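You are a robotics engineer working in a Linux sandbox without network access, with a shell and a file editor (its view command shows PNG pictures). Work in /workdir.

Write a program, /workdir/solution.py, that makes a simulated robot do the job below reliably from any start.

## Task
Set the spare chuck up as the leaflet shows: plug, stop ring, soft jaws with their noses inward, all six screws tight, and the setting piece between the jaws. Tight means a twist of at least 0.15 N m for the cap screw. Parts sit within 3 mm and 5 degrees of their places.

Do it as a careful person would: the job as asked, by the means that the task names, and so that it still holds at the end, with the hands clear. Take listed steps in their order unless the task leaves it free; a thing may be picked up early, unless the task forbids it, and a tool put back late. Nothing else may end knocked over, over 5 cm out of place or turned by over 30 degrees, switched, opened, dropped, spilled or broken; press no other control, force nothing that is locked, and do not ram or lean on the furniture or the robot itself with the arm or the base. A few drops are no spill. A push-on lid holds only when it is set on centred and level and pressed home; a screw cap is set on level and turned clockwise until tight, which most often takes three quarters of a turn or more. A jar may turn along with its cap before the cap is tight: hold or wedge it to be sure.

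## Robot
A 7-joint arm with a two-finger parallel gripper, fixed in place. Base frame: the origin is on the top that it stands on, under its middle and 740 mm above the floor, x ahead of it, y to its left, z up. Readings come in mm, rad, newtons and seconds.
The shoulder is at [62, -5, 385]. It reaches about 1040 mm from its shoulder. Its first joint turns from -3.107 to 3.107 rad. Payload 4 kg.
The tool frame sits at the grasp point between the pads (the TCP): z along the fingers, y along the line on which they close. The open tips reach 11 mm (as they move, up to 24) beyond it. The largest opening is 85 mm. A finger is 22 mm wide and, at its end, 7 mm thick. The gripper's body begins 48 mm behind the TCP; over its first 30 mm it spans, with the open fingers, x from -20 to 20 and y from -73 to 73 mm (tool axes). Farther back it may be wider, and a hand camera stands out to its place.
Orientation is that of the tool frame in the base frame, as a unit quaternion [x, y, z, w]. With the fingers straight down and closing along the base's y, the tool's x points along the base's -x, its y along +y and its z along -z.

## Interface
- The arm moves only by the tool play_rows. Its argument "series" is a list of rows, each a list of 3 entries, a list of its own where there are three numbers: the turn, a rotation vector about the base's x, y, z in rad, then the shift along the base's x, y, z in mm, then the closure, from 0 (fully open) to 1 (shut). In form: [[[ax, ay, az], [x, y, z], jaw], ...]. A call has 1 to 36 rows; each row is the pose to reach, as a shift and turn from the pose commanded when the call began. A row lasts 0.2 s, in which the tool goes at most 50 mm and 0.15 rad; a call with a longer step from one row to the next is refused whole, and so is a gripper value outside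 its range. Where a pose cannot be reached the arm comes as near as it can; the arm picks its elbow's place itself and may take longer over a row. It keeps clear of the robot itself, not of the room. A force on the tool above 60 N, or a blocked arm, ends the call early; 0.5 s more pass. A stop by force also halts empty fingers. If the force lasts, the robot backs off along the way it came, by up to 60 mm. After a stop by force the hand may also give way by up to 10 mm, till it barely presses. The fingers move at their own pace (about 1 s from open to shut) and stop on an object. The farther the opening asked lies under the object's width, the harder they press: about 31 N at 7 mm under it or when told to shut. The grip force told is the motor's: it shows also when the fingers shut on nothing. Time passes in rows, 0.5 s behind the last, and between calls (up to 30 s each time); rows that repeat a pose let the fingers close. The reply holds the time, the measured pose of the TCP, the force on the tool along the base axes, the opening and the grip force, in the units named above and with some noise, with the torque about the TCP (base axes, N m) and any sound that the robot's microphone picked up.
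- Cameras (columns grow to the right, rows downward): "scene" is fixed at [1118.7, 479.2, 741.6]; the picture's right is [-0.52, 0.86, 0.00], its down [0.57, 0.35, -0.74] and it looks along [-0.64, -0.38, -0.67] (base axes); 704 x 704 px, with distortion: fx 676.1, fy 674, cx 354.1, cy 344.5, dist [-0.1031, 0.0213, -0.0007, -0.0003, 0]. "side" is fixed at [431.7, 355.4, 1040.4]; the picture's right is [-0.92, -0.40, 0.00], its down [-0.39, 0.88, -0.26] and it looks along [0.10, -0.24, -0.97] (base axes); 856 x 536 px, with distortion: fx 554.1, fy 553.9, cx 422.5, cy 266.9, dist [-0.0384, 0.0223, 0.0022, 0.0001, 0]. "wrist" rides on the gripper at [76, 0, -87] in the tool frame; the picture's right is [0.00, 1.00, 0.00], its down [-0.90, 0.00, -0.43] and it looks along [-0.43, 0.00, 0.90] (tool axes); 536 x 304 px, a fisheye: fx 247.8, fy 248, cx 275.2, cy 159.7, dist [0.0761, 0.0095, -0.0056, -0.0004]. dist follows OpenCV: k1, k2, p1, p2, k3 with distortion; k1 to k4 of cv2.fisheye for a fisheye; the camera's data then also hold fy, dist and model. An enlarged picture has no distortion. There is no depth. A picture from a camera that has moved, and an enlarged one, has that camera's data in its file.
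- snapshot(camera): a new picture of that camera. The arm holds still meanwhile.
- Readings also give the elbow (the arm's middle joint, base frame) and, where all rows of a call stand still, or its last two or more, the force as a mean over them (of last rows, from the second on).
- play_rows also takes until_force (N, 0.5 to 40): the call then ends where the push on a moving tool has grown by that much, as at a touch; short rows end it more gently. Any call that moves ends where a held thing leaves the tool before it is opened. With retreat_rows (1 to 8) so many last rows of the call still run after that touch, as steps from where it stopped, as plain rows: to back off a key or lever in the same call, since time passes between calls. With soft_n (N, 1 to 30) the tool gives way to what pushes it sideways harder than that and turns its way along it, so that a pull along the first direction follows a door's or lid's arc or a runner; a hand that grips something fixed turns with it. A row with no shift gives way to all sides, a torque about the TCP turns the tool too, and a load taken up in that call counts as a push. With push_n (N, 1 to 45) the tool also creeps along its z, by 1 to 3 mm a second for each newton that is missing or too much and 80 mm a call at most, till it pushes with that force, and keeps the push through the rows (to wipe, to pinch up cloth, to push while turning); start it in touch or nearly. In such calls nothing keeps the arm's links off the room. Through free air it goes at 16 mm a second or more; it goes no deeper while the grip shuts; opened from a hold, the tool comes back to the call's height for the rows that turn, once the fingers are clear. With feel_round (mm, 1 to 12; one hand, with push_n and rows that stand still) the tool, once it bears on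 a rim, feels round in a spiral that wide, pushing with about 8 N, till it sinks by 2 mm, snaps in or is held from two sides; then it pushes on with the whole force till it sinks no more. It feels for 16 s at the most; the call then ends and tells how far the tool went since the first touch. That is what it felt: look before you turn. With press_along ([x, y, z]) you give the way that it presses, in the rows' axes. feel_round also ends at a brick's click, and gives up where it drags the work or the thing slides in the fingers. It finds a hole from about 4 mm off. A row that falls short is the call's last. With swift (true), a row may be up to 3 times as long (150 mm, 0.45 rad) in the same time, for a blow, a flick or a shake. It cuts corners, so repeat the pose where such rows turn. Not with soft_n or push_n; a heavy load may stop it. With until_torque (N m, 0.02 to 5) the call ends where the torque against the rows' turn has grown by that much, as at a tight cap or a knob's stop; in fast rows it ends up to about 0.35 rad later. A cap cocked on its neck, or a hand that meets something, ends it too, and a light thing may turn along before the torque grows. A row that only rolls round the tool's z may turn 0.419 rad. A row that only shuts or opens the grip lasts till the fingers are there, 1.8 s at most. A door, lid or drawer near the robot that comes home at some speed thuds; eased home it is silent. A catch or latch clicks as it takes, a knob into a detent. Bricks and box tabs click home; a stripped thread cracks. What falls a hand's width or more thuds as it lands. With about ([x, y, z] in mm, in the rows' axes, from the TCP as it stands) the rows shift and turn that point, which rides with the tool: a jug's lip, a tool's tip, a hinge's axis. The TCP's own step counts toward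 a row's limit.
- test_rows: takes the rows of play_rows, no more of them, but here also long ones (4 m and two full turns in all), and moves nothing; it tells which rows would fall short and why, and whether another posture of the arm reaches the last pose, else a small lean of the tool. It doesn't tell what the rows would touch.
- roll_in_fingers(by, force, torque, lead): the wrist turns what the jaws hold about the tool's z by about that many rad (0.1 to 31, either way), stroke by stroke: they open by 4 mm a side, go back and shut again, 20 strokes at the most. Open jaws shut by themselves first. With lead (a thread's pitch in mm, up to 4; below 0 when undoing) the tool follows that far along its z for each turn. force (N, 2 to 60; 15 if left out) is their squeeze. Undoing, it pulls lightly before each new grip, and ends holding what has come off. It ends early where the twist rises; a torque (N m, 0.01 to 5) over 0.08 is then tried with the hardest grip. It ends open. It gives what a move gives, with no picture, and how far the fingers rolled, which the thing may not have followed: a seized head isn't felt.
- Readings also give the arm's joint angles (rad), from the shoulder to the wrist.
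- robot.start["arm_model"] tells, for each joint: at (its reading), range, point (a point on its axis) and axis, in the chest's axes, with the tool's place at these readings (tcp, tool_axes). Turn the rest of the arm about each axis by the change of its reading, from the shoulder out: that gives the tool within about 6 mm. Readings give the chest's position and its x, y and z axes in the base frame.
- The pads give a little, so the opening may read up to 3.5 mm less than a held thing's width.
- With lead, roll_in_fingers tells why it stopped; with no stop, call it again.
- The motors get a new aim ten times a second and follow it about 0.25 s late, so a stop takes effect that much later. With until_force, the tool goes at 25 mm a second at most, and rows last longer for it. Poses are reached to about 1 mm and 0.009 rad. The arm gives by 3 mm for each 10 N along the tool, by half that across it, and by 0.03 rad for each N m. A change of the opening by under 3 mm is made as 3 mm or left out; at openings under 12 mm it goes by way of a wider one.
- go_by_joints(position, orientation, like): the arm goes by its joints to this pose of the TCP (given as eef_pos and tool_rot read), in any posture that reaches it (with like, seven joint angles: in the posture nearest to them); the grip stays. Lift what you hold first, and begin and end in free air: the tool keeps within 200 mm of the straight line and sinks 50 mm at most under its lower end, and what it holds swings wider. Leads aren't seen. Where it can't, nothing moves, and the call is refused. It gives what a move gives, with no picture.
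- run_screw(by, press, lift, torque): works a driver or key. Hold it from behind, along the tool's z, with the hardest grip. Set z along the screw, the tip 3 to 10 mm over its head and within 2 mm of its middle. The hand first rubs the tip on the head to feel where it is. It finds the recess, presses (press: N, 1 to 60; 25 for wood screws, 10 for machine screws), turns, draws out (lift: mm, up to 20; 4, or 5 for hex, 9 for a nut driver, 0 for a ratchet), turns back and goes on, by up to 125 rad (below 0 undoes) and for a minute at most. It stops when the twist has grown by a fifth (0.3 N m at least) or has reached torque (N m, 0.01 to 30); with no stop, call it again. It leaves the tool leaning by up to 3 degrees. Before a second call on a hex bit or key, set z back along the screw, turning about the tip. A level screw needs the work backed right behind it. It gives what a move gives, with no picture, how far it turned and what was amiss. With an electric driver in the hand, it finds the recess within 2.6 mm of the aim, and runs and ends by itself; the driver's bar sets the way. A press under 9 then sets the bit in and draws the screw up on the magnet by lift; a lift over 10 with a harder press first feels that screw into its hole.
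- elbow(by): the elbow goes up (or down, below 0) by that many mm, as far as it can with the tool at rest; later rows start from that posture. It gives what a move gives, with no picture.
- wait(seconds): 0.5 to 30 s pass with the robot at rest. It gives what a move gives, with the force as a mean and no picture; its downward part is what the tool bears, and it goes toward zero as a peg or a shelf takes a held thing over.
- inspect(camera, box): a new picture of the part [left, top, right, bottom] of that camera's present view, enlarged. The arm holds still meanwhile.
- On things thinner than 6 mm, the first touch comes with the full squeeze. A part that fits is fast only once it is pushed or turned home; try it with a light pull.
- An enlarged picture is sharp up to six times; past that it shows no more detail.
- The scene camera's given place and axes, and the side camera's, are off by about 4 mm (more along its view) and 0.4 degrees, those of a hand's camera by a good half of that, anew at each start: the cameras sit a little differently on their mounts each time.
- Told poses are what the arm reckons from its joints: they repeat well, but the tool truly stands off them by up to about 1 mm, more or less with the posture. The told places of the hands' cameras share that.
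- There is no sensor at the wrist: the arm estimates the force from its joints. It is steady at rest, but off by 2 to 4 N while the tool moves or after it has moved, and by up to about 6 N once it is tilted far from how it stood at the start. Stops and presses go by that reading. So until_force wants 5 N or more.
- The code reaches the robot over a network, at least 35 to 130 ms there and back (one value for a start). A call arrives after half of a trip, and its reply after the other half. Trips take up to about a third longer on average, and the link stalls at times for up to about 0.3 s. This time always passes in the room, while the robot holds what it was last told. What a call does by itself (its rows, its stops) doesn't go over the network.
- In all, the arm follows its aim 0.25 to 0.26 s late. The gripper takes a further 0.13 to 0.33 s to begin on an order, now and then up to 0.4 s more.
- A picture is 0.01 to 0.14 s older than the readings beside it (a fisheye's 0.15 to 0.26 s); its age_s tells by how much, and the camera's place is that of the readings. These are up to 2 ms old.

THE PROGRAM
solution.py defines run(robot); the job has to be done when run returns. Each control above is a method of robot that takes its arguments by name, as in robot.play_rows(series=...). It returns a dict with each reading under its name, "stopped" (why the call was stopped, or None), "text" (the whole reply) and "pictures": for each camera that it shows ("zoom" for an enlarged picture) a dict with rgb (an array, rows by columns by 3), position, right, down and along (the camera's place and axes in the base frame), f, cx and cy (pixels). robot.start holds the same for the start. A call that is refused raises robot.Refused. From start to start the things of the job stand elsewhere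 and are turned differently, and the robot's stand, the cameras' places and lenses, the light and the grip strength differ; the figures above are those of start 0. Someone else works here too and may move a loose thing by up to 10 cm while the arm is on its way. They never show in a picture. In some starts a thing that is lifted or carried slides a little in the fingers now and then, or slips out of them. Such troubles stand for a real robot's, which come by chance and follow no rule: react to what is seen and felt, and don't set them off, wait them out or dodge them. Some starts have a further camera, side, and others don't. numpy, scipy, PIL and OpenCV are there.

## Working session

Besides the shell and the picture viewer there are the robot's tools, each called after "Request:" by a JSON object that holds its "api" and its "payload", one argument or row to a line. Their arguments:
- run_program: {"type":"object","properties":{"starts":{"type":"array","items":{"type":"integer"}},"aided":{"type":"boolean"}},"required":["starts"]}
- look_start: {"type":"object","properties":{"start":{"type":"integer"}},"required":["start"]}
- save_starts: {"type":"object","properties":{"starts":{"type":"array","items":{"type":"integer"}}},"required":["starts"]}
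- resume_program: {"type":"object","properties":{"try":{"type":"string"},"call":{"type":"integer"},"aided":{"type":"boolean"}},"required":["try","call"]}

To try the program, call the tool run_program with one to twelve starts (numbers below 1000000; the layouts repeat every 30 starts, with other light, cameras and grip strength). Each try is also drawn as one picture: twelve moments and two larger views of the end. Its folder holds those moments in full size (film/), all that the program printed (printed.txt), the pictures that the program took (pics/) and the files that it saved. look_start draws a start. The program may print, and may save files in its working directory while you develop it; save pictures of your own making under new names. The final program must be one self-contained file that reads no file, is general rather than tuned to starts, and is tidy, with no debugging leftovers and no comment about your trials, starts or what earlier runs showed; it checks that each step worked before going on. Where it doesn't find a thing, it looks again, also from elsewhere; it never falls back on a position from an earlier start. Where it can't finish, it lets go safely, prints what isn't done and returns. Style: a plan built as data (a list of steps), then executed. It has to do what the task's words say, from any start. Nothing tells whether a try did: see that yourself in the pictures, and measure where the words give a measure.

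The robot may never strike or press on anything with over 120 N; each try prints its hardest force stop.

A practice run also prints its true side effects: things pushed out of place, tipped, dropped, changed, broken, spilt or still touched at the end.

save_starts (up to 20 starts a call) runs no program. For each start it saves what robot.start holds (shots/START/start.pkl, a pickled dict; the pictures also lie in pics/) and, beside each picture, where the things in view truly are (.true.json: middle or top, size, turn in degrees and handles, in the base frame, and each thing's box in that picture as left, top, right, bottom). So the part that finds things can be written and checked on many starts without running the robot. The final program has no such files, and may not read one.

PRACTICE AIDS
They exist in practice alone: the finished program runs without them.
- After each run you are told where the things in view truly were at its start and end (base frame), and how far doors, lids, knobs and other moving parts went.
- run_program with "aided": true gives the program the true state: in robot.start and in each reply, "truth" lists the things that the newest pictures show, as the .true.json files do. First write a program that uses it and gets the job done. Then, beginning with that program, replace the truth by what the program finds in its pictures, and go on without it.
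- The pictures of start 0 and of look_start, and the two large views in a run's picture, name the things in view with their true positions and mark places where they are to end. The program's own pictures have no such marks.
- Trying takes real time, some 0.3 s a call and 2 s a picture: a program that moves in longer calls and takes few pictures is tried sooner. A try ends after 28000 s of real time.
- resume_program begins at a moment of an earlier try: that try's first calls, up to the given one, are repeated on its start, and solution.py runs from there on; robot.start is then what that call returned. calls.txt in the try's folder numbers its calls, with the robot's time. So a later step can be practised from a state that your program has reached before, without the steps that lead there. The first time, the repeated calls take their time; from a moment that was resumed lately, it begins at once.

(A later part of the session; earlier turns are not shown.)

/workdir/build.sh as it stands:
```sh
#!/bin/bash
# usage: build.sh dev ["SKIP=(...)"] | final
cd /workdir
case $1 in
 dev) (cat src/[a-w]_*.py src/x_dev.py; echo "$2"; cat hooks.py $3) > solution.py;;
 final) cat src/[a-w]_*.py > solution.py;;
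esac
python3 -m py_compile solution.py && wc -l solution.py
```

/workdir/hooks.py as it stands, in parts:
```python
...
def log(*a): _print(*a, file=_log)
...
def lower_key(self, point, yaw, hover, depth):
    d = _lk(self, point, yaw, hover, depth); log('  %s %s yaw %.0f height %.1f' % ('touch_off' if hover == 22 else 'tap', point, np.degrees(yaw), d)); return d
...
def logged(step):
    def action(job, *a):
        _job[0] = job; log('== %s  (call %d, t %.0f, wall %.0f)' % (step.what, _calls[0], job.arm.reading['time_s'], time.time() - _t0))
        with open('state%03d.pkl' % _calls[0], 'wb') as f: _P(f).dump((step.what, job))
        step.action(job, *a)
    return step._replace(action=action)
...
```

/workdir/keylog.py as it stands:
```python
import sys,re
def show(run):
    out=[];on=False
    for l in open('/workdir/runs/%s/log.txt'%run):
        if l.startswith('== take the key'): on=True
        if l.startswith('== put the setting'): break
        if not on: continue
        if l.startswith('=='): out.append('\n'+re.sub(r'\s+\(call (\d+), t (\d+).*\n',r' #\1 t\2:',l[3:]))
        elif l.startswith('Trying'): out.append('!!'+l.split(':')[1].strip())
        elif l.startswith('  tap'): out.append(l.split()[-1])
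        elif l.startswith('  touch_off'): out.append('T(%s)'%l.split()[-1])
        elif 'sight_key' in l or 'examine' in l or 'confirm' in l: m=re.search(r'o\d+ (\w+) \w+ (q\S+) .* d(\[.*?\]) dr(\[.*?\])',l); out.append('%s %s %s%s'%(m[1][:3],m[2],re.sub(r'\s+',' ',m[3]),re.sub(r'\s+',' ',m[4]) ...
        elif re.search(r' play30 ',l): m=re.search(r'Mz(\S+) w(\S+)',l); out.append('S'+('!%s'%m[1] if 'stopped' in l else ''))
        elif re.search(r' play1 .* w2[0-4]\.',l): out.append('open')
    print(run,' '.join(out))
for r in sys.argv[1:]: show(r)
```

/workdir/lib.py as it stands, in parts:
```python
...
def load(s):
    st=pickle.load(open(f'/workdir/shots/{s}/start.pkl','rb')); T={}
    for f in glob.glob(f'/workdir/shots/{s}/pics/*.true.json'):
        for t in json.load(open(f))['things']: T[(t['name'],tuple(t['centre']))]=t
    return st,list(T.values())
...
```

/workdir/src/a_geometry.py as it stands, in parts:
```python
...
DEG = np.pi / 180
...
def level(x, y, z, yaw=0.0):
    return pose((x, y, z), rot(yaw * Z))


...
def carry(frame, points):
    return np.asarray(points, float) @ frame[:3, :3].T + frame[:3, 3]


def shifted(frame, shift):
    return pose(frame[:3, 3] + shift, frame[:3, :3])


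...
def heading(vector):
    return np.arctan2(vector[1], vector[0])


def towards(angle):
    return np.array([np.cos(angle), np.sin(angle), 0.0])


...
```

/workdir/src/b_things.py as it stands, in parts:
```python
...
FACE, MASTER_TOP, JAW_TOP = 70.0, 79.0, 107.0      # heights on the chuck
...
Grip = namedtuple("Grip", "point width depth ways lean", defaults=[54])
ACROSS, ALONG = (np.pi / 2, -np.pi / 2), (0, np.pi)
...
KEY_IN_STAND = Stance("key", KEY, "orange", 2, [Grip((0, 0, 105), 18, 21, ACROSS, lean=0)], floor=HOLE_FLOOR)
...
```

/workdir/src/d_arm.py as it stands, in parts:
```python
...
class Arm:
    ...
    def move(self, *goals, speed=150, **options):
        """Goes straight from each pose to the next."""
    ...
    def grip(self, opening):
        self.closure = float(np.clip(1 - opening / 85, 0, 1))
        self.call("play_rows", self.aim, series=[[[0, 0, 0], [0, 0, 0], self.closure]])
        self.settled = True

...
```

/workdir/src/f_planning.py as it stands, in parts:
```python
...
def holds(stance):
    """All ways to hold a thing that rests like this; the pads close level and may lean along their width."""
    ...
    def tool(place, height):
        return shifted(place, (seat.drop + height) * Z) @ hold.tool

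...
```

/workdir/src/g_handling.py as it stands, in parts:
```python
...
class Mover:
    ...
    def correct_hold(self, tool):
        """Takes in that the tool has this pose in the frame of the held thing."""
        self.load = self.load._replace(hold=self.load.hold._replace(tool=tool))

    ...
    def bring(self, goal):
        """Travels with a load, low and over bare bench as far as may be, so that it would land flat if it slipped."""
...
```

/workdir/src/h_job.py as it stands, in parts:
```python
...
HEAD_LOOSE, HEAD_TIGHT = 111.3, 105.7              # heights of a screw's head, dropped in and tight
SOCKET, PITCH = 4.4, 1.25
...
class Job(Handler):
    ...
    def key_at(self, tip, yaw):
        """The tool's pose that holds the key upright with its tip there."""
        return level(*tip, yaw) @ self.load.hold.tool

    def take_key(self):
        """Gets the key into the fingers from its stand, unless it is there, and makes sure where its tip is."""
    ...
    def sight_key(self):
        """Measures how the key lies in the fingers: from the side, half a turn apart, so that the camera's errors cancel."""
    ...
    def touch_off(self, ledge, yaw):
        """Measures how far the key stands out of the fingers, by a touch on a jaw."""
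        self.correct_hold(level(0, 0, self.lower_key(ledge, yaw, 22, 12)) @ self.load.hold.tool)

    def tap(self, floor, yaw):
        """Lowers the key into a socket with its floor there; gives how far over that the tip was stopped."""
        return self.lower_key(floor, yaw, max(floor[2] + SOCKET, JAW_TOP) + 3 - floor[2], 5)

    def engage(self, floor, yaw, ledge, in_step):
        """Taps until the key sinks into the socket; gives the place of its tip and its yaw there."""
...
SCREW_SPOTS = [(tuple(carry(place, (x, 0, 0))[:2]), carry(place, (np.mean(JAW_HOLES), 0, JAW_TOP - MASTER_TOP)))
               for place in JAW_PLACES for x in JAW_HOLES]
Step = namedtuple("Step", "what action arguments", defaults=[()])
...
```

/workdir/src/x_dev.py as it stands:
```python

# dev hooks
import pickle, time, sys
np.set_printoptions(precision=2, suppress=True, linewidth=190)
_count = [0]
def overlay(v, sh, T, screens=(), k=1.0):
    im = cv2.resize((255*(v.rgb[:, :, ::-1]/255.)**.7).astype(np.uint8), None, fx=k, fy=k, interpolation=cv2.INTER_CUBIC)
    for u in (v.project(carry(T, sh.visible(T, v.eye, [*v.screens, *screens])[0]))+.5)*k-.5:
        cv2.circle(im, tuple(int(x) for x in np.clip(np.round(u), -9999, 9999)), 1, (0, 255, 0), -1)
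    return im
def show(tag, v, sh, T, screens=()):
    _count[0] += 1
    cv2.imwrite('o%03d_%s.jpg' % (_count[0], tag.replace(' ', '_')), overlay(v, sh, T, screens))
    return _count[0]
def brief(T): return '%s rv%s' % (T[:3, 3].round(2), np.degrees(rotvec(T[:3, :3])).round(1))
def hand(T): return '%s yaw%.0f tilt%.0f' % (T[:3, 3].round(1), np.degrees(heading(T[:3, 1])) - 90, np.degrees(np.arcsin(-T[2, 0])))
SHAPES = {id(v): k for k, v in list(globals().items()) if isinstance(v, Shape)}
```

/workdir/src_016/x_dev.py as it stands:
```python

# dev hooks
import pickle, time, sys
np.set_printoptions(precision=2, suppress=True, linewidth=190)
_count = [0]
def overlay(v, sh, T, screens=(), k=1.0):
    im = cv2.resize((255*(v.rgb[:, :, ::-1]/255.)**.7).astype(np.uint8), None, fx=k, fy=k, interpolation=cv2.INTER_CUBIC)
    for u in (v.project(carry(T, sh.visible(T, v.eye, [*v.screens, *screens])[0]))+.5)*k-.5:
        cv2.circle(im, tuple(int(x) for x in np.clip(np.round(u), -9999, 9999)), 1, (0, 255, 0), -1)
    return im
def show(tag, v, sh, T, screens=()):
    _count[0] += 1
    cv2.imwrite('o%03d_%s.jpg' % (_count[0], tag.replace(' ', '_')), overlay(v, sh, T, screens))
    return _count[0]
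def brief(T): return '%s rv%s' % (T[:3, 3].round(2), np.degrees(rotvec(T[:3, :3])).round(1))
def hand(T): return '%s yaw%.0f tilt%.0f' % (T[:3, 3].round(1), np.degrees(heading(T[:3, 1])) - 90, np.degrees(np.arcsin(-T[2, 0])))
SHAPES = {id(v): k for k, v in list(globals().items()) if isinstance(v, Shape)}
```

```bash
cd /workdir && python3 keylog.py 022_start0 022_start8 022_start1 | cut -c1-1500
```

```text
022_start0 
take the key #231 t384: exa q0.86 [-0.47 -0.03 -0. ][-0. -0. -0.] sig q0.87 [ 0.36 -0.02 -3.39][ 0.2 -0.1 -0.1] sig q0.88 [ 1.27 -0.02 -3.05][-0.2 0.4 -0.3] 
tighten screw 1 #244 t410: T(3.5) 3.3 3.2 3.1 -0.1 S -0.0 S -0.2 S 0.2 S -0.0 S 0.2 S -0.0 S!-0.01 
tighten screw 2 #285 t545: T(0.0) 3.5 3.6 3.4 3.2 -0.2 S -0.0 S 0.1 S 0.2 S -0.1 S 0.2 S -0.1 S!-0.02 
tighten screw 3 #327 t686: T(-0.2) 3.5 3.6 3.3 3.2 3.1 -0.4 S 0.2 S 0.1 S -0.0 S 0.1 S 0.2 S 0.2 S!0.05 
tighten screw 4 #371 t834: T(0.2) 3.2 3.0 3.2 3.1 -0.4 S 0.1 S -0.1 S 0.1 S 0.2 S -0.0 S 0.1 S!0.11 
tighten screw 5 #413 t976: T(0.3) -0.5 S 0.2 S 0.1 S -0.2 S 0.2 S 0.1 S 0.1 S!0.04 
tighten screw 6 #447 t1104: T(-0.0) 3.3 3.2 3.2 3.2 -0.4 S 0.1 S 0.1 S 0.1 S -0.1 S 0.2 S 0.1 S!0.07 
put the key back in its stand #489 t1246: open con q0.98 [-2.83 0.23 -1.07][-0.5 -0.9 0.1]
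022_start8 
take the key #262 t421: exa q0.94 [-0.06 0.05 -0. ][-0. -0. 0.] sig q0.91 [-0.12 0.01 -2.92][-0.2 0.1 -0.1] sig q0.92 [ 1.33 -0.02 -2.9 ][ 0.1 -0.2 -0.1] 
tighten screw 1 #275 t446: T(2.9) 3.1 3.3 3.2 -0.4 S -0.2 S 0.4 S 0.4 S -0.2 S -0.1 S 0.3 S!0.00 
tighten screw 2 #316 t584: T(0.1) 3.0 3.1 3.3 3.1 -0.4 S 0.1 S 0.2 S -0.1 S!0.23 T(-0.0) 0.3 S -0.1 S 0.2 S!0.15 
tighten screw 3 #361 t732: T(0.0) 3.2 3.5 3.2 3.3 -0.4 S 0.1 S -0.0 S 0.2 S -0.1 S 0.2 S 0.1 S!0.21 T(0.0) 3.4 2.9 -0.1 S!-0.15 
tighten screw 4 #414 t894: T(-0.1) 3.3 3.2 3.4 3.4 -0.3 S 0.3 S -0.1 S 0.1 S -0.1 S 0.1 S 0.2 S!0.00 
tighten screw 5 #454 t1026: T(0.3) -0.5 S 0.2 S -0.1 S 0.3 S -0.0 S 0.1 S 0.2 S!0.00 
tighten screw 6 #488 t1156: T(0.1) 3.2 3.5 3.1 -0.5 S 0.3 S 0.1 S -0.1 S 0.2 S 3.1 T(0.1) -0.3 S 0.2 S!0.19 
put the key back in its stand #532 t1300: open con q0.99 [-0.17 -0.69 -0.47][-0.2 -0.3 0.3]
022_start1 
take the key #334 t591: exa q0.93 [-0.15 -0.21 -0. ][-0. -0. -0.1] sig q0.93 [1.95 0.03 0.1 ][-0.1 0.1 0.2] sig q0.92 [-1.14 -0.05 0.07][0.1 0.2 0.3] 
tighten screw 1 #347 t618: T(0.3) 3.1 3.1 3.0 -0.4 S 0.1 S 3.8 T(3.5) 0.2 S 0.1 S -0.2 S 0.4 S 0.2 S!-0.11 
tighten screw 2 #392 t760: T(3.5) 3.3 3.6 3.5 3.4 3.1 -0.2 open S -0.0 S 0.1 S 0.2 S 7.0 T(2.5) 4.5 4.7 4.6 4.6 4.8 4.5 4.8 4.7 4.7 4.5 sig q0.79 [-3.56 -0.03 -0.32][-0. 6. -0.] sig q0.88 [-2.84 0.04 -0.2 ][0. 5.7 0.2] T(0.4) 3.5 3.8 3.5 3.5 -0.3 S 0.3 S 0.1 S!-0.09 
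tighten screw 3 #481 t985: T(0.3) 3.0 3.1 2.9 3.0 7.2 T(2.9) 4.5 4.3 4.2 4.3 4.4 4.3 4.5 4.6 4.5 4.3 sig q0.86 [ 0.16 -0.03 -0.75][ 0.2 3.3 -0.2] sig q0.85 [ 1.38 0.08 -0.56][-0.2 3. 0.1] T(0.5) 3.4 3.3 3.3 3.4 -0.2 open S 0.0 S 0.1 S 0.1 S 8.0 T(3.3) 4.6 4.6 4.6 4.5 4.8 4.5 4.6 4.7 4.6 4.7 sig q0.85 [ 1.17 -0.04 -0.95][ 0.2 2.1 -0.3] sig q0.88 [ 2.62 0.06 -1.03][-0.2 1.8 -0.1] T(6.3) 4.4 4.3 3.4 4.5 -0.2 open S 0.0 S 0.2 S!-0.04 
tighten screw 4 #612 t1281: T(0.2) 3.0 3.2 4.6 3.1 -0.5 S 0.2 S 7.8 T(2.9) 4.9 4.9 4.9 5.0 5.0 4.9 4.9 5.0 4.9 0.1 S 7.1 T(2.7) 4.7 4.5 4.7 4.5 4.4 4.7 4.3 4.6 4.7 -0.2 open S 4.5 T(-0.6) 5.2 5.1 5.1 5.1 0.3 S 4.8 T(0.1) 4.7 4.8 4.7 4.8 4.6 4.7 4.6 4.6 4.7 4.5 sig q0.86 [-6.74 -0.03 0.96][-0. 5.3 0.2] sig q0.84 [-4.65 0.03 0.74][ 0.1 5. -0. ] T(0.2) 4.7 4.6 4.8 4.6 4.5 4.9 4.6 0.1 S 7.2 T(2.5) 4.5 4.5 4.5 4.7 4.5 4.6 4.6 4.5 4.5 -0.2 S!-0.02 
tighten screw 5 #785 t1629: T(28.5) -0.0 open open !!the key slipped out of the fingers. 
tighten screw 5 #796 t1651: exa q0.70 [-0.34 0.04 -0. ][ 0. 0. -0.1] !!there is no free way for the hand. 
tighten screw 5 #835 t1736: !!there is no free way for the hand. 
tighten screw 5 #835 t1736: !!there is no free way for the hand. 
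tighten screw 5 #835 t1736: !!there is no free way for the hand. 
tighten screw 5 #835 t1736: !!there is no free way for the hand. 
tighten screw 5 #835 t1736: !!there is no free way for the hand. 
tighten screw 5 #835 t1736: !!there is no free way for the hand. 
tighten screw 5 #835 t1736: !!there is no free way for the hand. 
tighten screw 5 #835 t1736: !!there is no free way for the hand.
```

```bash
cd /workdir && for r in 0 8 3 6 13; do echo == $r; awk '/^== tighten/{on=1} /^== put the key/{on=0} on' runs/022_start$r/log.txt | grep -B0 -A1 "play30.*stopped" | grep -v "^--" | sed -E 's/ e\[[^]]*\]//; s/ +/ /g; s/q3,7\[[^]]*\]//' | cut -c1-150 | head -18; done | cut -c1-135 | head -64
```

```text
== 0
 #283 t542.7 play30 [559.5 13.1 209.3] yaw-226 tilt0 F[0.3, -0.6, -0.5] Mz-0.01 w18.1  stopped in row 23: the torque grew by the amount
 #284 t543.8 play8 [559.6 13.2 209.4] yaw-230 tilt0 F[0.2, -0.4, -0.1] Mz0.06 w18.1  stopped in row 3: the torque grew by the amount as
 #325 t684.0 play30 [584.3 27.4 209.3] yaw-263 tilt0 F[-0.8, -0.2, -1.3] Mz-0.02 w18.1  stopped in row 22: the torque grew by the amoun
 #326 t685.1 play8 [584.3 27.3 209.3] yaw-266 tilt0 F[0.0, -0.3, -1.3] Mz0.05 w18.1  stopped in row 3: the torque grew by the amount as
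 #369 t831.1 play30 [480.2 13.2 209.6] yaw-262 tilt0 F[0.3, -0.5, -0.9] Mz0.05 w18.1  stopped in row 22: the torque grew by the amount 
 #370 t832.3 play8 [480.3 13.4 209.5] yaw-268 tilt0 F[0.4, -0.8, -0.8] Mz0.04 w18.1  stopped in row 4: the torque grew by the amount as
 #411 t973.4 play30 [456.2 27.3 209.8] yaw-268 tilt0 F[-0.1, -1.0, -0.3] Mz0.11 w18.1  stopped in row 23: the torque grew by the amount
 #412 t974.4 play8 [456.2 27.3 209.8] yaw90 tilt0 F[-0.7, -0.3, -0.2] Mz0.02 w18.1  stopped in row 3: the torque grew by the amount ask
 #445 t1101.8 play30 [519.9 -55.7 209.9] yaw-265 tilt0 F[-0.4, -0.2, -2.0] Mz0.04 w18.1  stopped in row 23: the torque grew by the amou
 #446 t1102.8 play8 [520. -55.8 209.9] yaw-268 tilt0 F[-0.7, 1.0, -2.4] Mz-0.01 w18.1  stopped in row 3: the torque grew by the amount 
 #487 t1243.2 play30 [520.4 -83.9 210.1] yaw86 tilt0 F[-0.6, 0.0, -0.7] Mz0.07 w18.1  stopped in row 22: the torque grew by the amount 
 #488 t1244.3 play8 [520.4 -84. 210.1] yaw81 tilt0 F[-0.8, -0.2, -1.6] Mz-0.02 w18.1  stopped in row 3: the torque grew by the amount a
== 8
 #314 t581.7 play30 [559.3 12.9 209.2] yaw-216 tilt0 F[-0.1, 0.6, -1.1] Mz0.00 w17.9  stopped in row 21: the torque grew by the amount 
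 #315 t582.8 play8 [559.3 13.2 209.2] yaw-221 tilt-0 F[0.5, 0.5, 1.0] Mz-0.10 w17.9  stopped in row 3: the torque grew by the amount as
 #344 t674.0 play30 [584.1 27.5 211.5] yaw56 tilt0 F[0.4, -0.6, 0.6] Mz0.23 w17.7  stopped in row 27: the torque grew by the amount ask
 #345 t676.2 play8 [584.2 27.5 211.5] yaw24 tilt0 F[0.9, -1.5, -0.3] Mz0.15 w17.7  
 #359 t729.5 play30 [584. 27.8 209.5] yaw-264 tilt-0 F[-0.7, -0.2, 0.8] Mz0.15 w17.9  stopped in row 22: the torque grew by the amount 
 #360 t730.5 play8 [584.1 27.8 209.5] yaw-267 tilt-0 F[1.3, 1.8, 0.2] Mz0.24 w17.9  stopped in row 3: the torque grew by the amount ask
 #401 t869.4 play30 [480. 12.7 209.6] yaw-165 tilt0 F[1.2, 0.4, -0.9] Mz0.21 w17.7  stopped in row 10: the torque grew by the amount as
 #402 t871.5 play8 [479.5 12.8 209.7] yaw-197 tilt-0 F[1.3, 1.1, -0.5] Mz-0.01 w17.7  
 #412 t891.3 play30 [479.5 12.4 209.6] yaw-142 tilt-0 F[0.5, -0.6, 0.5] Mz-0.15 w17.9  stopped in row 11: the torque grew by the amount
 #413 t892.5 play8 [479.6 12.5 209.6] yaw-148 tilt-0 F[0.1, 0.9, 0.8] Mz-0.22 w17.9  stopped in row 4: the torque grew by the amount as
 #452 t1023.8 play30 [455.6 27.4 209.6] yaw-260 tilt-0 F[0.5, 0.3, -1.6] Mz0.00 w17.9  stopped in row 23: the torque grew by the amount
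 #453 t1025.0 play8 [455.5 27.1 209.6] yaw-267 tilt0 F[0.4, -0.7, -1.1] Mz0.08 w17.9  stopped in row 4: the torque grew by the amount a
 #486 t1153.6 play30 [519.8 -55.4 209.5] yaw-252 tilt-0 F[0.2, -0.4, 0.7] Mz0.00 w17.9  stopped in row 21: the torque grew by the amoun
 #487 t1154.8 play8 [519.9 -55.4 209.5] yaw-259 tilt-0 F[-0.8, 0.4, -0.5] Mz0.10 w17.9  stopped in row 3: the torque grew by the amount
 #530 t1298.2 play30 [519.7 -84. 209.7] yaw-231 tilt-0 F[-0.8, -1.1, 0.6] Mz0.19 w17.9  stopped in row 22: the torque grew by the amoun
 #531 t1299.2 play8 [519.8 -83.6 209.8] yaw-235 tilt-0 F[-0.6, 0.0, -0.8] Mz-0.01 w17.9  stopped in row 3: the torque grew by the amoun
== 3
 #280 t543.8 play30 [ 519.2 -113.9 209.8] yaw-266 tilt-0 F[0.6, 1.4, 1.1] Mz0.06 w18.0  stopped in row 22: the torque grew by the amoun
 #281 t544.9 play8 [ 519.2 -113.8 209.8] yaw-270 tilt-0 F[2.7, 1.2, 2.3] Mz0.20 w18.0  stopped in row 3: the torque grew by the amount 
 #320 t681.0 play30 [ 543.4 -127.7 212.3] yaw-263 tilt-0 F[1.7, 0.9, 0.5] Mz0.09 w18.0  stopped in row 23: the torque grew by the amoun
 #321 t682.1 play8 [ 543.3 -127.9 212.3] yaw-267 tilt-0 F[2.9, -0.1, 1.0] Mz0.16 w18.0  stopped in row 3: the torque grew by the amount
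 #430 t963.9 play30 [479.8 -44.7 212.9] yaw-243 tilt-0 F[0.8, 2.2, 2.2] Mz0.02 w18.0  stopped in row 22: the torque grew by the amount 
 #431 t965.2 play8 [479.6 -45.1 213. ] yaw-249 tilt-0 F[2.0, 1.6, 2.8] Mz0.09 w18.0  stopped in row 4: the torque grew by the amount as
 #479 t1113.0 play30 [479.2 -17.1 209.5] yaw-263 tilt0 F[1.0, 1.4, 1.9] Mz0.12 w17.6  stopped in row 22: the torque grew by the amount 
 #480 t1114.1 play8 [479.4 -16.7 209.4] yaw-266 tilt-0 F[-0.1, 0.4, 0.7] Mz0.16 w18.0  stopped in row 3: the torque grew by the amount 
 #515 t1244.8 play30 [ 439.6 -113.3 212.9] yaw-266 tilt-0 F[-0.3, 3.5, 1.8] Mz0.14 w18.0  stopped in row 22: the torque grew by the amo
 #516 t1245.8 play8 [ 439.6 -113.5 212.9] yaw-269 tilt0 F[1.0, 2.3, 1.5] Mz0.00 w18.0  stopped in row 3: the torque grew by the amount 
 #564 t1402.2 play30 [ 415.2 -127.6 209.8] yaw-191 tilt0 F[0.8, 0.4, 1.7] Mz0.09 w18.0  stopped in row 15: the torque grew by the amoun
 #565 t1403.4 play8 [ 415.2 -127.7 209.8] yaw-196 tilt0 F[2.0, 2.4, 2.5] Mz0.11 w18.0  stopped in row 3: the torque grew by the amount 
== 6
 #372 t729.4 play30 [559.6 13.6 211.6] yaw-230 tilt0 F[0.7, -1.5, 0.4] Mz0.12 w18.0  stopped in row 22: the torque grew by the amount a
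 #373 t730.4 play8 [559.5 13.6 211.6] yaw-233 tilt-0 F[1.5, -0.2, -1.0] Mz0.06 w18.0  stopped in row 3: the torque grew by the amount a
 #421 t876.2 play30 [584.1 27.7 209.2] yaw-258 tilt-1 F[1.8, -2.1, 1.0] Mz0.08 w18.0  stopped in row 22: the torque grew by the amount 
 #422 t877.3 play8 [584.2 26.6 209.1] yaw-262 tilt-0 F[1.5, -0.7, -0.2] Mz0.03 w18.0  stopped in row 3: the torque grew by the amount a
 #482 t1042.5 play30 [479.8 13.6 209.4] yaw-252 tilt0 F[0.9, -1.2, 0.2] Mz0.01 w18.0  stopped in row 22: the torque grew by the amount 
 #483 t1043.6 play8 [479.9 13.6 209.4] yaw-259 tilt-0 F[1.7, -0.9, 0.1] Mz-0.08 w18.0  stopped in row 4: the torque grew by the amount 
 #542 t1207.8 play30 [455.8 27.2 213.1] yaw-260 tilt-0 F[2.1, -2.8, 0.3] Mz0.05 w18.0  stopped in row 22: the torque grew by the amount
 #543 t1208.8 play8 [455.7 27.7 213.1] yaw-264 tilt-0 F[1.7, -2.4, 1.5] Mz0.14 w18.0  stopped in row 3: the torque grew by the amount a
 #691 t1547.3 play30 [520.2 -55.3 209.7] yaw86 tilt-2 F[1.4, -1.5, 0.2] Mz-0.02 w18.0  stopped in row 23: the torque grew by the amount
 #692 t1548.3 play8 [520.4 -55.2 209.7] yaw82 tilt-2 F[1.2, -1.7, -1.4] Mz0.04 w18.0  stopped in row 3: the torque grew by the amount a
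 #742 t1699.2 play30 [521.1 -83.9 209.9] yaw10 tilt-2 F[1.3, -2.0, -0.1] Mz0.05 w18.0  stopped in row 30: the torque grew by the amount
 #743 t1700.2 play8 [521.1 -83.9 209.9] yaw8 tilt-2 F[2.6, -0.8, 0.9] Mz0.04 w18.0  stopped in row 3: the torque grew by the amount ask
== 13
 #325 t612.1 play30 [559.2 14. 212.8] yaw-215 tilt-0 F[0.2, 0.6, -0.2] Mz-0.32 w18.0  stopped in row 21: the torque grew by the amount 
 #326 t613.2 play8 [559.2 14.1 212.8] yaw-218 tilt-0 F[-0.3, -0.8, -0.4] Mz-0.21 w18.0  stopped in row 3: the torque grew by the amount
 #359 t737.1 play30 [583.4 27.7 212.7] yaw-245 tilt-0 F[0.6, -0.8, -0.9] Mz-0.16 w18.0  stopped in row 22: the torque grew by the amoun
 #360 t738.3 play8 [584.1 28.9 213. ] yaw-251 tilt-1 F[-0.7, 0.2, -1.6] Mz0.05 w18.0  stopped in row 4: the torque grew by the amount a
 #408 t887.8 play30 [479.7 14.2 209.9] yaw-254 tilt-0 F[0.2, 0.6, -0.5] Mz-0.06 w17.5  stopped in row 21: the torque grew by the amount
 #409 t889.0 play8 [480. 14.4 209.8] yaw-261 tilt-0 F[0.4, 1.0, -1.6] Mz0.06 w18.0  stopped in row 3: the torque grew by the amount ask
 #452 t1038.6 play30 [455.2 26.6 213.8] yaw-116 tilt-0 F[0.4, -0.4, -1.2] Mz-0.01 w18.0  stopped in row 7: the torque grew by the amoun
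```

```bash
cd /workdir && sed -n '1026,1100p' runs/022_start1/log.txt | grep -v "peaks\|level_fit\|leaning" | sed -E 's/ +/ /g; s/q3,7\[[^]]*\]//' | cut -c1-170
```

```text
 tap [455.11 26.13 101.67] yaw 444 height 4.5
 #781 t1620.0 play4 [458.1 45. 218.9] yaw-96 tilt16 e[ 0.1 -0.2 -0.2] F[2.5, 0.5, -1.3] Mz-0.15 w18.0  
 #782 t1621.8 play5 [458. 44.3 210.4] yaw-96 tilt17 e[-0. -0.9 4.6] F[3.3, -1.4, 0.0] Mz-0.16 w18.0  stopped in row 5: the force on the tool changed by as much as was ask
 tap [456.01 25.23 101.67] yaw 444 height -0.2
 #783 t1627.0 play30 [455.9 5.6 209.4] yaw-269 tilt16 e[ 19. -13.5 -0.3] F[-0.4, 0.8, -1.5] Mz-0.02 w18.0  stopped in row 22: the torque grew by the amount asked; the com
 #784 t1628.0 play8 [455.4 5.6 209.4] yaw89 tilt16 e[ 9.5 -2.3 -0.5] F[0.0, 1.0, -1.5] Mz-0.01 w18.0  stopped in row 3: the torque grew by the amount asked; the commanded
 #785 t1629.2 play3 [454.6 7.3 229.1] yaw89 tilt16 e[-0.8 1.7 -8.3] F[0.9, 0.6, -26.1] Mz0.10 w18.0  
== tighten screw 5 (call 785, t 1629, wall 2356)
 #786 t1630.8 play1 [454.7 6.4 257.2] yaw89 tilt16 e[-0.7 0.8 -1.8] F[1.5, -0.3, -2.0] Mz0.10 w18.0  
 #787 t1638.9 go_b [519.7 -49.4 258.9] yaw-87 tilt16 e[ 0.1 0. -0.2] F[1.4, 1.0, -2.8] Mz-0.19 w18.0  
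 #788 t1639.9 play2 [522.4 -47.3 245.8] yaw-87 tilt16 e[2.8 2.1 7.6] F[0.2, 3.1, 10.7] Mz-0.07 w18.0  
 #789 t1641.3 play4 [522.1 -47.5 245.8] yaw-87 tilt16 e[2.5 1.9 7.6] F[1.1, 2.8, 10.2] Mz-0.11 w18.0  
 #790 t1642.5 play12 [524.2 -46.5 244.8] yaw-87 tilt16 e[ 4.6 2.9 40.6] F[2.4, 1.1, -0.8] Mz-0.21 w18.0  stopped in row 3: the force on the tool changed by as much as was
 touch_off [520.81 -69.49 107.1 ] yaw 453 height 28.5
 #791 t1643.9 play4 [518.9 -35.5 252.1] yaw-87 tilt16 e[-0.6 -0.1 0.1] F[1.6, 2.4, -2.6] Mz-0.22 w18.0  
 #792 t1645.6 play5 [519.2 -34.9 244.6] yaw-87 tilt16 e[-0.3 0.5 5. ] F[2.8, 0.6, -1.6] Mz-0.17 w18.0  stopped in row 5: the force on the tool changed by as much as was a
 tap [520.71 -55.49 106.98] yaw 453 height -0.0
 #793 t1646.8 play1 [519.3 -34.9 244.6] yaw-87 tilt16 e[-0.2 0.5 0. ] F[2.9, 0.6, -1.5] Mz-0.15 w22.4  
 #794 t1648.2 play4 [519.1 -35.3 215.4] yaw-87 tilt16 e[-0.4 0.1 0.1] F[2.3, -0.3, -1.5] Mz-0.14 w22.4  ['heard: thud']
 #795 t1649.6 play1 [519.2 -35.3 215.4] yaw-87 tilt16 e[-0.3 0.1 0.1] F[2.3, -0.4, -1.6] Mz-0.13 w0.0  
 #796 t1651.0 play1 [519.2 -35.3 215.4] yaw-87 tilt16 e[-0.3 0.1 0.1] F[2.2, -0.3, -1.4] Mz-0.13 w24.8  
Trying to tighten screw 5: the key slipped out of the fingers.
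== tighten screw 5 (call 796, t 1651, wall 2381)
 #797 t1654.4 go_b [490.3 -54.9 236.9] yaw-180 tilt-25 e[-0.3 -0.4 -0.4] F[1.3, -0.5, -1.5] Mz0.12 w24.8  
 #798 t1656.2 play1 [490.3 -54.8 236.6] yaw-180 tilt-25 e[-0.3 -0.3 -0.7] F[1.4, -0.5, -1.6] Mz0.13 w85.2  
 #800 t1662.0 go_b [304.3 -74.8 267. ] yaw-120 tilt-25 e[-0.5 -0. -0.3] F[0.2, -0.8, -1.4] Mz0.09 w85.2  
 #801 t1662.8 play1 [304.5 -74.8 267. ] yaw-120 tilt-25 e[-0.3 -0. -0.3] F[0.2, -0.8, -1.5] Mz0.12 w85.2  
 o079 search KEY q0.15 at [317.86 -56.7 6. ] rv[-0. 0. -1.8] d[-2.31 -7.13 0. ] dr[-0. 0. -2.2] 
 #804 t1664.7 go_b [ 335.4 -136.4 227.2] yaw-120 tilt-25 e[-0.4 -0.1 -0.1] F[-1.5, 0.4, -2.1] Mz0.14 w85.2  
 #805 t1665.5 play1 [ 335.5 -136.4 227.1] yaw-120 tilt-25 e[-0.3 -0.1 -0.2] F[-1.5, 0.6, -2.0] Mz0.14 w85.2  
 o081 search KEY q0.19 at [321.41 -51.94 6. ] rv[-0. -0. 34.3] d[ 1.24 -2.37 0. ] dr[-0. -0. 33.9] 
 #808 t1668.4 go_b [ 165.6 -137.6 227.7] yaw-120 tilt-25 e[-0.2 0.1 0.4] F[0.4, -0.3, -3.0] Mz0.19 w85.2  
 #809 t1669.2 play1 [ 165.9 -137.7 227.6] yaw-120 tilt-25 e[0.1 0. 0.3] F[0.4, -0.3, -3.2] Mz0.21 w85.2  
 #811 t1673.5 go_b [349. 89.7 247.6] yaw-90 tilt-25 e[0.5 0.3 0.3] F[-0.9, -0.8, -3.1] Mz-0.05 w85.2  
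 #812 t1674.4 play1 [348.9 89.6 247.4] yaw-90 tilt-25 e[0.4 0.2 0.1] F[-1.1, -0.9, -3.0] Mz-0.06 w85.2  
 #814 t1676.8 go_b [ 505.6 -135.3 237. ] yaw-120 tilt-25 e[-0.2 -0.4 -0.3] F[-0.4, -0.7, -1.4] Mz0.05 w85.2  
 #815 t1677.6 play1 [ 505.4 -134.8 237.2] yaw-120 tilt-25 e[-0.4 0.1 -0.1] F[-0.3, -0.7, -1.3] Mz0.07 w85.2  
 plan TOPPLED10 None cpu0.0
 push ('[684.2 -3.1 26.7] yaw-180 tilt-0', array([709., -3., 27.])) cpu2.6
 #819 t1693.2 play1 [ 505.5 -134.8 237.1] yaw-120 tilt-25 e[-0.3 0.1 -0.2] F[-0.2, -0.7, -1.2] Mz0.07 w0.0  
 #820 t1699.7 go_b [684.3 -3.3 71.3] yaw-180 tilt-0 e[ 0.1 -0.2 -0.4] F[0.5, 0.4, 0.0] Mz0.00 w0.0  
 #821 t1702.1 play9 [684.4 -3.1 26.1] yaw-180 tilt-0 e[ 0.2 -0. -0.6] F[1.3, -0.2, -1.8] Mz0.08 w0.0  
 #822 t1703.7 play5 [708.1 -3. 26. ] yaw-180 tilt-0 e[-1.1 0.1 -0.7] F[1.9, 0.4, -1.4] Mz-0.01 w0.0  
 #823 t1704.7 play2 [708.5 -3.3 72.3] yaw-180 tilt-0 e[-0.7 -0.2 0.6] F[0.2, 0.0, -1.0] Mz-0.09 w0.0  
 #824 t1707.4 go_b [720.8 -47.7 167.1] yaw-180 tilt-25 e[ 0.2 -0.3 -0.2] F[1.0, -0.4, -0.7] Mz0.04 w0.0  
 #825 t1709.4 play1 [721. -47.5 167.3] yaw-180 tilt-25 e[ 0.4 -0.1 0. ] F[1.2, -0.4, -0.9] Mz0.02 w85.2  
 plan TOPPLED10 w76 [744.6 -43.4 19.8] yaw-87 tilt-30 -> KEY_IN_STAND [320. -50. 6.] drop0 cpu0.3
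 #830 t1725.0 go_b [745.6 -66.3 58.1] yaw-87 tilt-30 e[-0.3 -0.5 -0.6] F[0.1, -0.4, -1.5] Mz0.10 w85.2  
 #831 t1725.8 play1 [745.7 -66.2 58.1] yaw-87 tilt-30 e[-0.2 -0.4 -0.6] F[0.3, -0.5, -1.4] Mz0.12 w85.2  
 o097 examine KEY q0.70 at [738.07 62.53 3.69] rv[87. 2.5 2.6] d[-0.34 0.04 -0. ] dr[ 0. 0. -0.1] 
 plan TOPPLED10 w76 [744.1 -43.3 19.8] yaw-87 tilt-30 -> KEY_IN_STAND [320. -50. 6.] drop0 cpu0.3
 #833 t1733.4 play10 [744.3 -43. 19.6] yaw-87 tilt-30 e[ 0.2 0.3 -0.2] F[0.1, 0.2, -1.7] Mz0.10 w85.2  
 #834 t1735.2 play1 [744.4 -43.6 20.4] yaw-87 tilt-30 e[ 0.3 -0.3 0.6] F[0.0, -0.1, -1.7] Mz0.11 w76.0  
 #835 t1736.5 play3 [743.4 -43.3 59.8] yaw-87 tilt-30 e[-0.7 0. 0. ] F[-0.6, 0.1, -1.7] Mz0.07 w76.0  
Trying to tighten screw 5: there is no free way for the hand.
== tighten screw 5 (call 835, t 1736, wall 2495)
```

```bash
cd /workdir && python3 keylog.py 022_start3 022_start6 022_start13 | cut -c1-900
```

```text
022_start3 
take the key #232 t383: exa q0.91 [-0.21 -0.58 -0. ][ 0. -0. 0.1] sig q0.77 [ 1.86 -0.01 -2.11][ 0.3 -0.1 0. ] sig q0.80 [-1.45 -0.01 -1.99][-0.2 -0.5 -0. ] 
tighten screw 1 #245 t410: T(8.6) -0.5 open S 0.1 S -0.1 S -0.0 S 0.2 S 0.1 S -0.0 S!0.06 
tighten screw 2 #282 t546: T(-0.2) 3.0 -0.3 S 0.1 S 2.3 T(2.3) 0.1 S 0.2 S 0.1 S -0.2 S 0.4 S!0.09 
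tighten screw 3 #322 t683: T(6.6) 3.2 -0.2 open S 0.1 S 0.3 S -0.1 S 1.4 S 5.7 T(6.5) -0.5 open open !!the key slipped out of the fingers. 
tighten screw 3 #362 t804: exa q0.79 [-0.42 0.16 -0. ][-0. -0. 1.5] exa q0.78 [0.6 0.01 0. ][-0. -0. -0.2] sig q0.77 [-1.19 0.08 -2.7 ][-0.3 -0.1 -0.1] sig q0.78 [ 2.02 0.02 -1.8 ][ 0. 0.1 -0. ] T(8.7) 1.9 -1.8 open S 3.0 T(2.9) 0.4 S!0.02 
tighten screw 4 #432 t966: T(-0.2) 3.4 3.6 3.5 3.6 0.1 S -0.2 S 0.1 S 2.7 T(3.0) -0.1 open S 0.1 S -0.2 S 0.4 S!0.12 
tighten screw 5 #481 t1115: T(0.3) -0.5 S -0.0 S 3.6 T(3.3) 0.5 S -0.1 S 0.2 S 0.1 S -0.1 S!0.14 
tighten screw 6 #517 t1247: T(-0.1) 3.7 3.3 0.0 S -0.1 S 0.3 S -0.2 S 0.4 S 4.2 T(4.0) 0.4 open S 0.3 S 0.2 S!0.09 
put the key back in its stand #566 t1405: con q0.99 [ 0.99 -0.76 -0.12][ 0.2 0.6 -0.1]
022_start6 
take the key #315 t560: exa q0.95 [-0.13 -0.67 -0. ][-0. -0. 0.] sig q0.82 [2.98 0.08 0.6 ][-0.2 -0.3 0.3] sig q0.81 [-2.47 -0.06 7.18][-0.1 0.1 0.2] 
tighten screw 1 #328 t584: T(13.8) 4.5 3.3 -0.4 open S -0.2 S 0.3 S 3.0 T(2.9) -0.7 S -0.0 S -0.1 S 0.4 S!0.12 
tighten screw 2 #374 t732: T(-1.0) 3.4 3.4 3.3 3.5 -0.1 S -0.2 S 0.5 S -0.2 S 0.1 S 3.3 T(3.5) -0.5 open S -0.0 S!0.08 
tighten screw 3 #423 t878: T(-0.5) 3.2 3.4 3.6 3.2 -0.3 S -0.1 S 0.1 S 0.4 S 0.1 S 2.9 T(3.1) 4.8 4.7 4.8 4.7 7.1 T(2.4) -0.1 open S 0.0 S!0.01 
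tighten screw 4 #484 t1045: T(0.1) 3.0 3.2 3.3 3.3 -0.6 S 0.3 S 3.9 T(3.5) 5.0 3.6 5.0 4.8 3.6 5.0 4.6 0.1 S 0.2 S -0.1 S 0.1 S 0.3 S!0.05 
tighten screw 5 #544 t1210: T(0.2) 3.2 3.3 3.3 3.2 -0.4 S 3.5 T(3.7) -0.1 open S 7.2 T(9.6) -1.8 open open !!the key slipped out of the fingers. 
tighten screw 5 #580 t1293: exa q0.84 [-2.9 3.64 0. ][0. 0. 0.3] exa q0.72 [ 1.76 -1.29 0. ][-0. -0. 0.1] exa q0.80 [-1.54 -2.39 0. ][ 0. -0. 0.2] sig q0.82 [-3.84 -0.07 0.2 ][ 0.1 -1.3 0. ] sig q0.79 [1.83 0.06 0.32][ 0.1 -1.8 0.1] T(-0.3) 4.0 4.0 4.0 3.8 0.4 S -0.0 S 0.1 S 0.1 S -0.2 S!-0.02 
tighten screw 6 #693 t1550: T(0.2) 3.1 3.1 3.3 4.0 3.3 -0.4 S -0.0 S -0.2 S 0.5 S 5.2 T(4.9) 0.2 open S 0.1 S 0.1 S!0.05 
put the key back in its stand #744 t1701: con q0.93 [ 1.49 -0.23 -0.46][-0.2 1.6 0.8]
022_start13 
take the key #269 t440: exa q0.86 [-0.47 0.2 -0. ][-0. -0. -0.1] sig q0.67 [ 4.92 0.07 -1.46][-0. -0.5 0.3] sig q0.69 [-2.95 -0.08 -1.45][ 0. -0.2 -0.1] 
tighten screw 1 #282 t465: T(1.1) 3.3 3.5 3.4 -0.2 S 0.1 S -0.0 S 0.3 S -0.0 S -0.0 S 3.7 T(3.8) -0.3 S!-0.32 
tighten screw 2 #327 t614: T(-0.0) -0.4 S 0.1 S 0.2 S -0.2 S 0.3 S -0.0 S 0.1 S!-0.16 
tighten screw 3 #361 t740: T(0.1) 3.3 3.3 3.2 3.2 -0.4 S -0.0 S 3.6 T(3.1) 0.3 open S 0.1 S 0.1 S 0.4 S -0.1 S!-0.06 
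tighten screw 4 #410 t890: T(0.4) 3.0 -0.4 S 0.1 S 0.1 S 4.0 T(3.7) 0.4 S 0.1 S 0.2 S -0.0 S -0.0 S!-0.01 
tighten screw 5 #454 t1041: T(-0.1) -0.2 S -0.0 S 3.7 T(3.9) 0.1 open S 4.1 T(-0.0) 2.7 3.0 3.1 3.2 -0.0 S 2.7 T(-0.0) 3.1 3.0 3.7 3.1 -0.0 S 2.6 T(0.0) 2.7 3.1 3.2 3.3 0.1 S 0.5 S!-0.12 
tighten screw 6 #529 t1232: T(0.1) 2.6 2.9 3.1 2.7 -0.5 S 0.1 S 3.1 T(0.0) 3.0 4.3 3.3 3.5 0.1 S 3.1 T(-0.2) 2.9 3.5 3.5 3.5 0.2 S 6.7 T(1.8) 4.9 5.0 4.9 4.9 4.8 4.8 4.9 4.8 4.8 4.9 sig q0.75 [5.76 0.04 2.48][ -0. -11.6 -0. ] sig q0.74 [ 3.98 -0.03 2.87][ -0. -11.4 0.1] T(-2.0) 3.4 3.8 3.7 3.6 0.1 S 0.2 S -0.2 S!-0.21 
put the key back in its stand #637 t1494: con q0.86 [ 0.42 -0.52 -0.11][-0.1 1. 0.5]
```

```bash
cd /workdir && for r in 0 1 8 3 6 13; do echo -n "$r: "; grep -A1 "play8.*torque" runs/022_start$r/log.txt | grep "play3 " | sed -E 's/.*F\[[^,]*,[^,]*, ([^]]*)\].*/\1/' | tr '\n' ' '; echo; done; for r in 3 6; do grep -B9 "key slipped" runs/022_start$r/log.txt | sed -E 's/ +/ /g; s/q3,7\[[^]]*\]//' | cut -c1-170; done
```

```text
0: -1.8 -1.4 -2.1 -1.9 -2.6 -2.1 
1: -1.3 0.4 -2.2 -26.1 
8: -1.7 -2.5 0.0 -0.4 -2.5 -1.0 
3: 0.2 1.3 0.0 0.2 0.9 0.4 
6: -1.7 -2.5 -1.5 -0.7 -0.1 0.8 
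13: -2.8 -0.1 -2.9 -2.2 -2.1 -2.7 
 #356 t795.8 play12 [479.4 -31.7 221.9] yaw-76 tilt-0 e[-0.4 -0.3 18.5] F[0.1, -0.2, 3.8] Mz0.20 w18.0  stopped in row 7: the force on the tool changed by as much as was 
 touch_off [479.68 -30.95 107.04] yaw 104 height 6.5
 #357 t797.2 play4 [479.8 -44.9 225.7] yaw-76 tilt-0 e[ 0.1 0.5 -0.5] F[-0.1, 1.6, 0.5] Mz-0.02 w18.0  
 #358 t798.9 play5 [479.8 -45.4 218.3] yaw-76 tilt-0 e[ 0.1 -0. 4.5] F[2.1, 2.2, 3.0] Mz0.02 w18.0  stopped in row 5: the force on the tool changed by as much as was aske
 tap [479.65 -44.95 103.98] yaw 104 height -0.5
 #359 t800.2 play1 [479.8 -45.5 218.2] yaw-76 tilt-0 e[ 0.1 -0.1 -0.1] F[2.1, 2.2, 2.3] Mz0.02 w22.4  ['heard: thud']
 #360 t801.2 play2 [479.9 -45.4 211.5] yaw-76 tilt-0 e[ 0.2 -0. -0.2] F[2.0, 1.8, 0.9] Mz0.09 w22.4  ['heard: thud']
 #361 t802.6 play1 [479.9 -45.4 211.5] yaw-76 tilt-0 e[ 0.2 -0. -0.2] F[2.2, 1.8, 0.9] Mz0.09 w0.0  
 #362 t803.8 play1 [479.9 -45.4 211.4] yaw-76 tilt-0 e[ 0.2 -0. -0.3] F[2.0, 1.9, 1.0] Mz0.10 w24.8  
Trying to tighten screw 3: the key slipped out of the fingers.
 #574 t1284.8 play12 [521.8 -70.2 225.4] yaw-97 tilt0 e[ 1. 0.1 21.6] F[1.3, -0.4, 1.3] Mz-0.09 w18.0  stopped in row 7: the force on the tool changed by as much as was a
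 touch_off [520.75 -69.91 106.95] yaw 443 height 9.6
 #575 t1286.1 play4 [521.5 -56.6 229.9] yaw-97 tilt0 e[ 0.8 -0.3 -0.5] F[0.8, -0.8, -0.2] Mz-0.04 w18.0  
 #576 t1287.9 play5 [521.1 -56.6 221.2] yaw-97 tilt0 e[ 0.4 -0.3 3.2] F[1.8, -2.9, 1.0] Mz-0.05 w18.0  stopped in row 5: the force on the tool changed by as much as was a
 tap [520.62 -55.91 104.59] yaw 443 height -1.8
 #577 t1289.0 play1 [521. -56.4 221.1] yaw-97 tilt0 e[ 0.3 -0.1 -0.1] F[1.6, -2.4, 0.6] Mz-0.06 w22.0  
 #578 t1290.2 play3 [520.8 -56.6 210.4] yaw-97 tilt0 e[ 0.1 -0.3 -0.7] F[0.3, -2.3, 0.3] Mz-0.06 w22.0  ['heard: thud']
 #579 t1291.5 play1 [520.8 -56.6 210.4] yaw-97 tilt0 e[ 0.1 -0.3 -0.7] F[0.3, -2.3, 0.3] Mz-0.08 w0.0  
 #580 t1292.8 play1 [520.8 -56.6 210.3] yaw-97 tilt0 e[ 0.1 -0.3 -0.8] F[0.4, -2.3, 0.3] Mz-0.06 w24.8  
Trying to tighten screw 5: the key slipped out of the fingers.
```

```bash
cd /workdir && cat > tmp/exp6.py <<'EOF'
def experiment(job):
    arm=job.arm
    KEY_IN_STAND.grips=[Grip((0,0,105),18,4,ACROSS,lean=0)]; holds.cache_clear()
    job.take_key()
    spot,ledge=SCREW_SPOTS[0]; ledge=carry(job.chuck,ledge)
    floor = carry(job.chuck, (*spot, HEAD_LOOSE - SOCKET))
    yaw = heading(floor - arm.linkage.shoulder) + np.pi - heading(-job.load.hold.tool[:3, 0]) + 100 * DEG
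    job.bring(job.key_at(ledge + 22 * Z, yaw))
    floor,yaw=job.engage(floor,yaw,ledge,False)
    for relax in (0,16,16.8):
        log('--- relax',relax)
        if relax: arm.grip(relax)
        log('grip force',arm.reading['gripper_force'])
        base=job.key_at(floor,yaw); z0=base[2,3]
        for d in range(3,22,3):
            arm.move(shifted(base,-d*Z),speed=15,rests=2)
            log('   d',d,'sunk %.1f'%(z0-arm.tool[2,3]),arm.reading['force'], (arm.tool-base)[:2,3], arm.reading['gripper_force'])
            if z0-arm.tool[2,3]>5 or arm.reading['force'][2]>48: break
        sunk=z0-arm.tool[2,3]
        arm.move(shifted(base,-sunk*Z),speed=40,rests=2)
        arm.grip(0)
        job.correct_hold(level(0,0,-sunk)@job.load.hold.tool)
        log('tap after',job.tap(floor,yaw))
        arm.move(shifted(arm.aim,28*Z))
        job.sight_key(); job.bring(job.key_at(ledge + 22 * Z, yaw)); floor,yaw=job.engage(floor,yaw,ledge,False)
    job.touch_off(ledge,yaw)
    face=carry(job.chuck,45*towards(np.pi/3)+FACE*Z)
    arm.move(job.key_at(face+50*Z,yaw)); log('face',job.lower_key(face,yaw,22,12))
    arm.move(job.key_at(face+60*Z,yaw))
PLAN=[logged(Step("take the key",experiment))]
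EOF
./build.sh dev "RESUME=('022_start0',231)" tmp/exp6.py; sed -n 228,233p runs/022_start0/calls.txt | cut -c1-150
```

```text
2072 solution.py
228 381.1 s play_rows
229 382.4 s play_rows
230 383.5 s play_rows
231 383.6 s inspect
232 386.2 s go_by_joints
233 387.6 s play_rows
```

Request:
{"api": "resume_program", "payload": {
  "try": "022_start0",
  "call": 231
}}

```text
start 0: the program ran to its end; ended at 578 s after 100 calls; force stops 0; side effects: jaw key is still touched; picture: runs/023_start0/film.png
truly, at the start (base frame, mm): bore plug middle [823.0, 75.0, 15.0], turned 31.0 degrees; stop ring middle [865.0, -51.0, 8.0], turned -35.0 degrees; setting piece middle [207.0, 50.0, 20.0], turned -21.0 degrees; soft jaw middle [718.0, 111.0, 14.0], turned -165.0 degrees; soft jaw middle [754.0, 25.0, 14.0], turned 96.0 degrees; soft jaw middle [708.0, -164.0, 14.0], turned 11.0 degrees; cap screw middle [337.0, 133.0, 23.0], turned 0.0 degrees; cap screw middle [305.0, 133.0, 23.0], turned 0.0 degrees; cap screw middle [273.0, 133.0, 23.0], turned 0.0 degrees; cap screw middle [337.0, 97.0, 23.0], turned 0.0 degrees; cap screw middle [305.0, 97.0, 23.0], turned 0.0 degrees; cap screw middle [273.0, 97.0, 23.0], turned 0.0 degrees; t-handle hex key middle [320.0, -50.0, 64.0], turned 180.0 degrees
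truly, at the end (base frame, mm): bore plug middle [520.0, -10.0, 69.0], turned 37.0 degrees; stop ring middle [520.0, -10.0, 78.0], turned 152.0 degrees; setting piece middle [207.0, 50.0, 20.0], turned -21.0 degrees; soft jaw middle [570.0, 19.0, 93.0], turned 30.0 degrees; soft jaw middle [520.0, -68.0, 93.0], turned -90.0 degrees; soft jaw middle [470.0, 19.0, 93.0], turned 150.0 degrees; cap screw middle [520.0, -84.0, 95.0], turned -17.0 degrees; cap screw middle [456.0, 27.0, 95.0], turned 0.0 degrees; cap screw middle [584.0, 27.0, 95.0], turned -3.0 degrees; cap screw middle [520.0, -56.0, 95.0], turned 0.0 degrees; cap screw middle [480.0, 13.0, 95.0], turned 1.0 degrees; cap screw middle [560.0, 13.0, 95.0], turned -15.0 degrees; t-handle hex key middle [520.0, 35.0, 188.0], turned -48.0 degrees; leaflet middle [410.0, -316.0, 133.0], turned -176.0 degrees
The chuck is set up.
```

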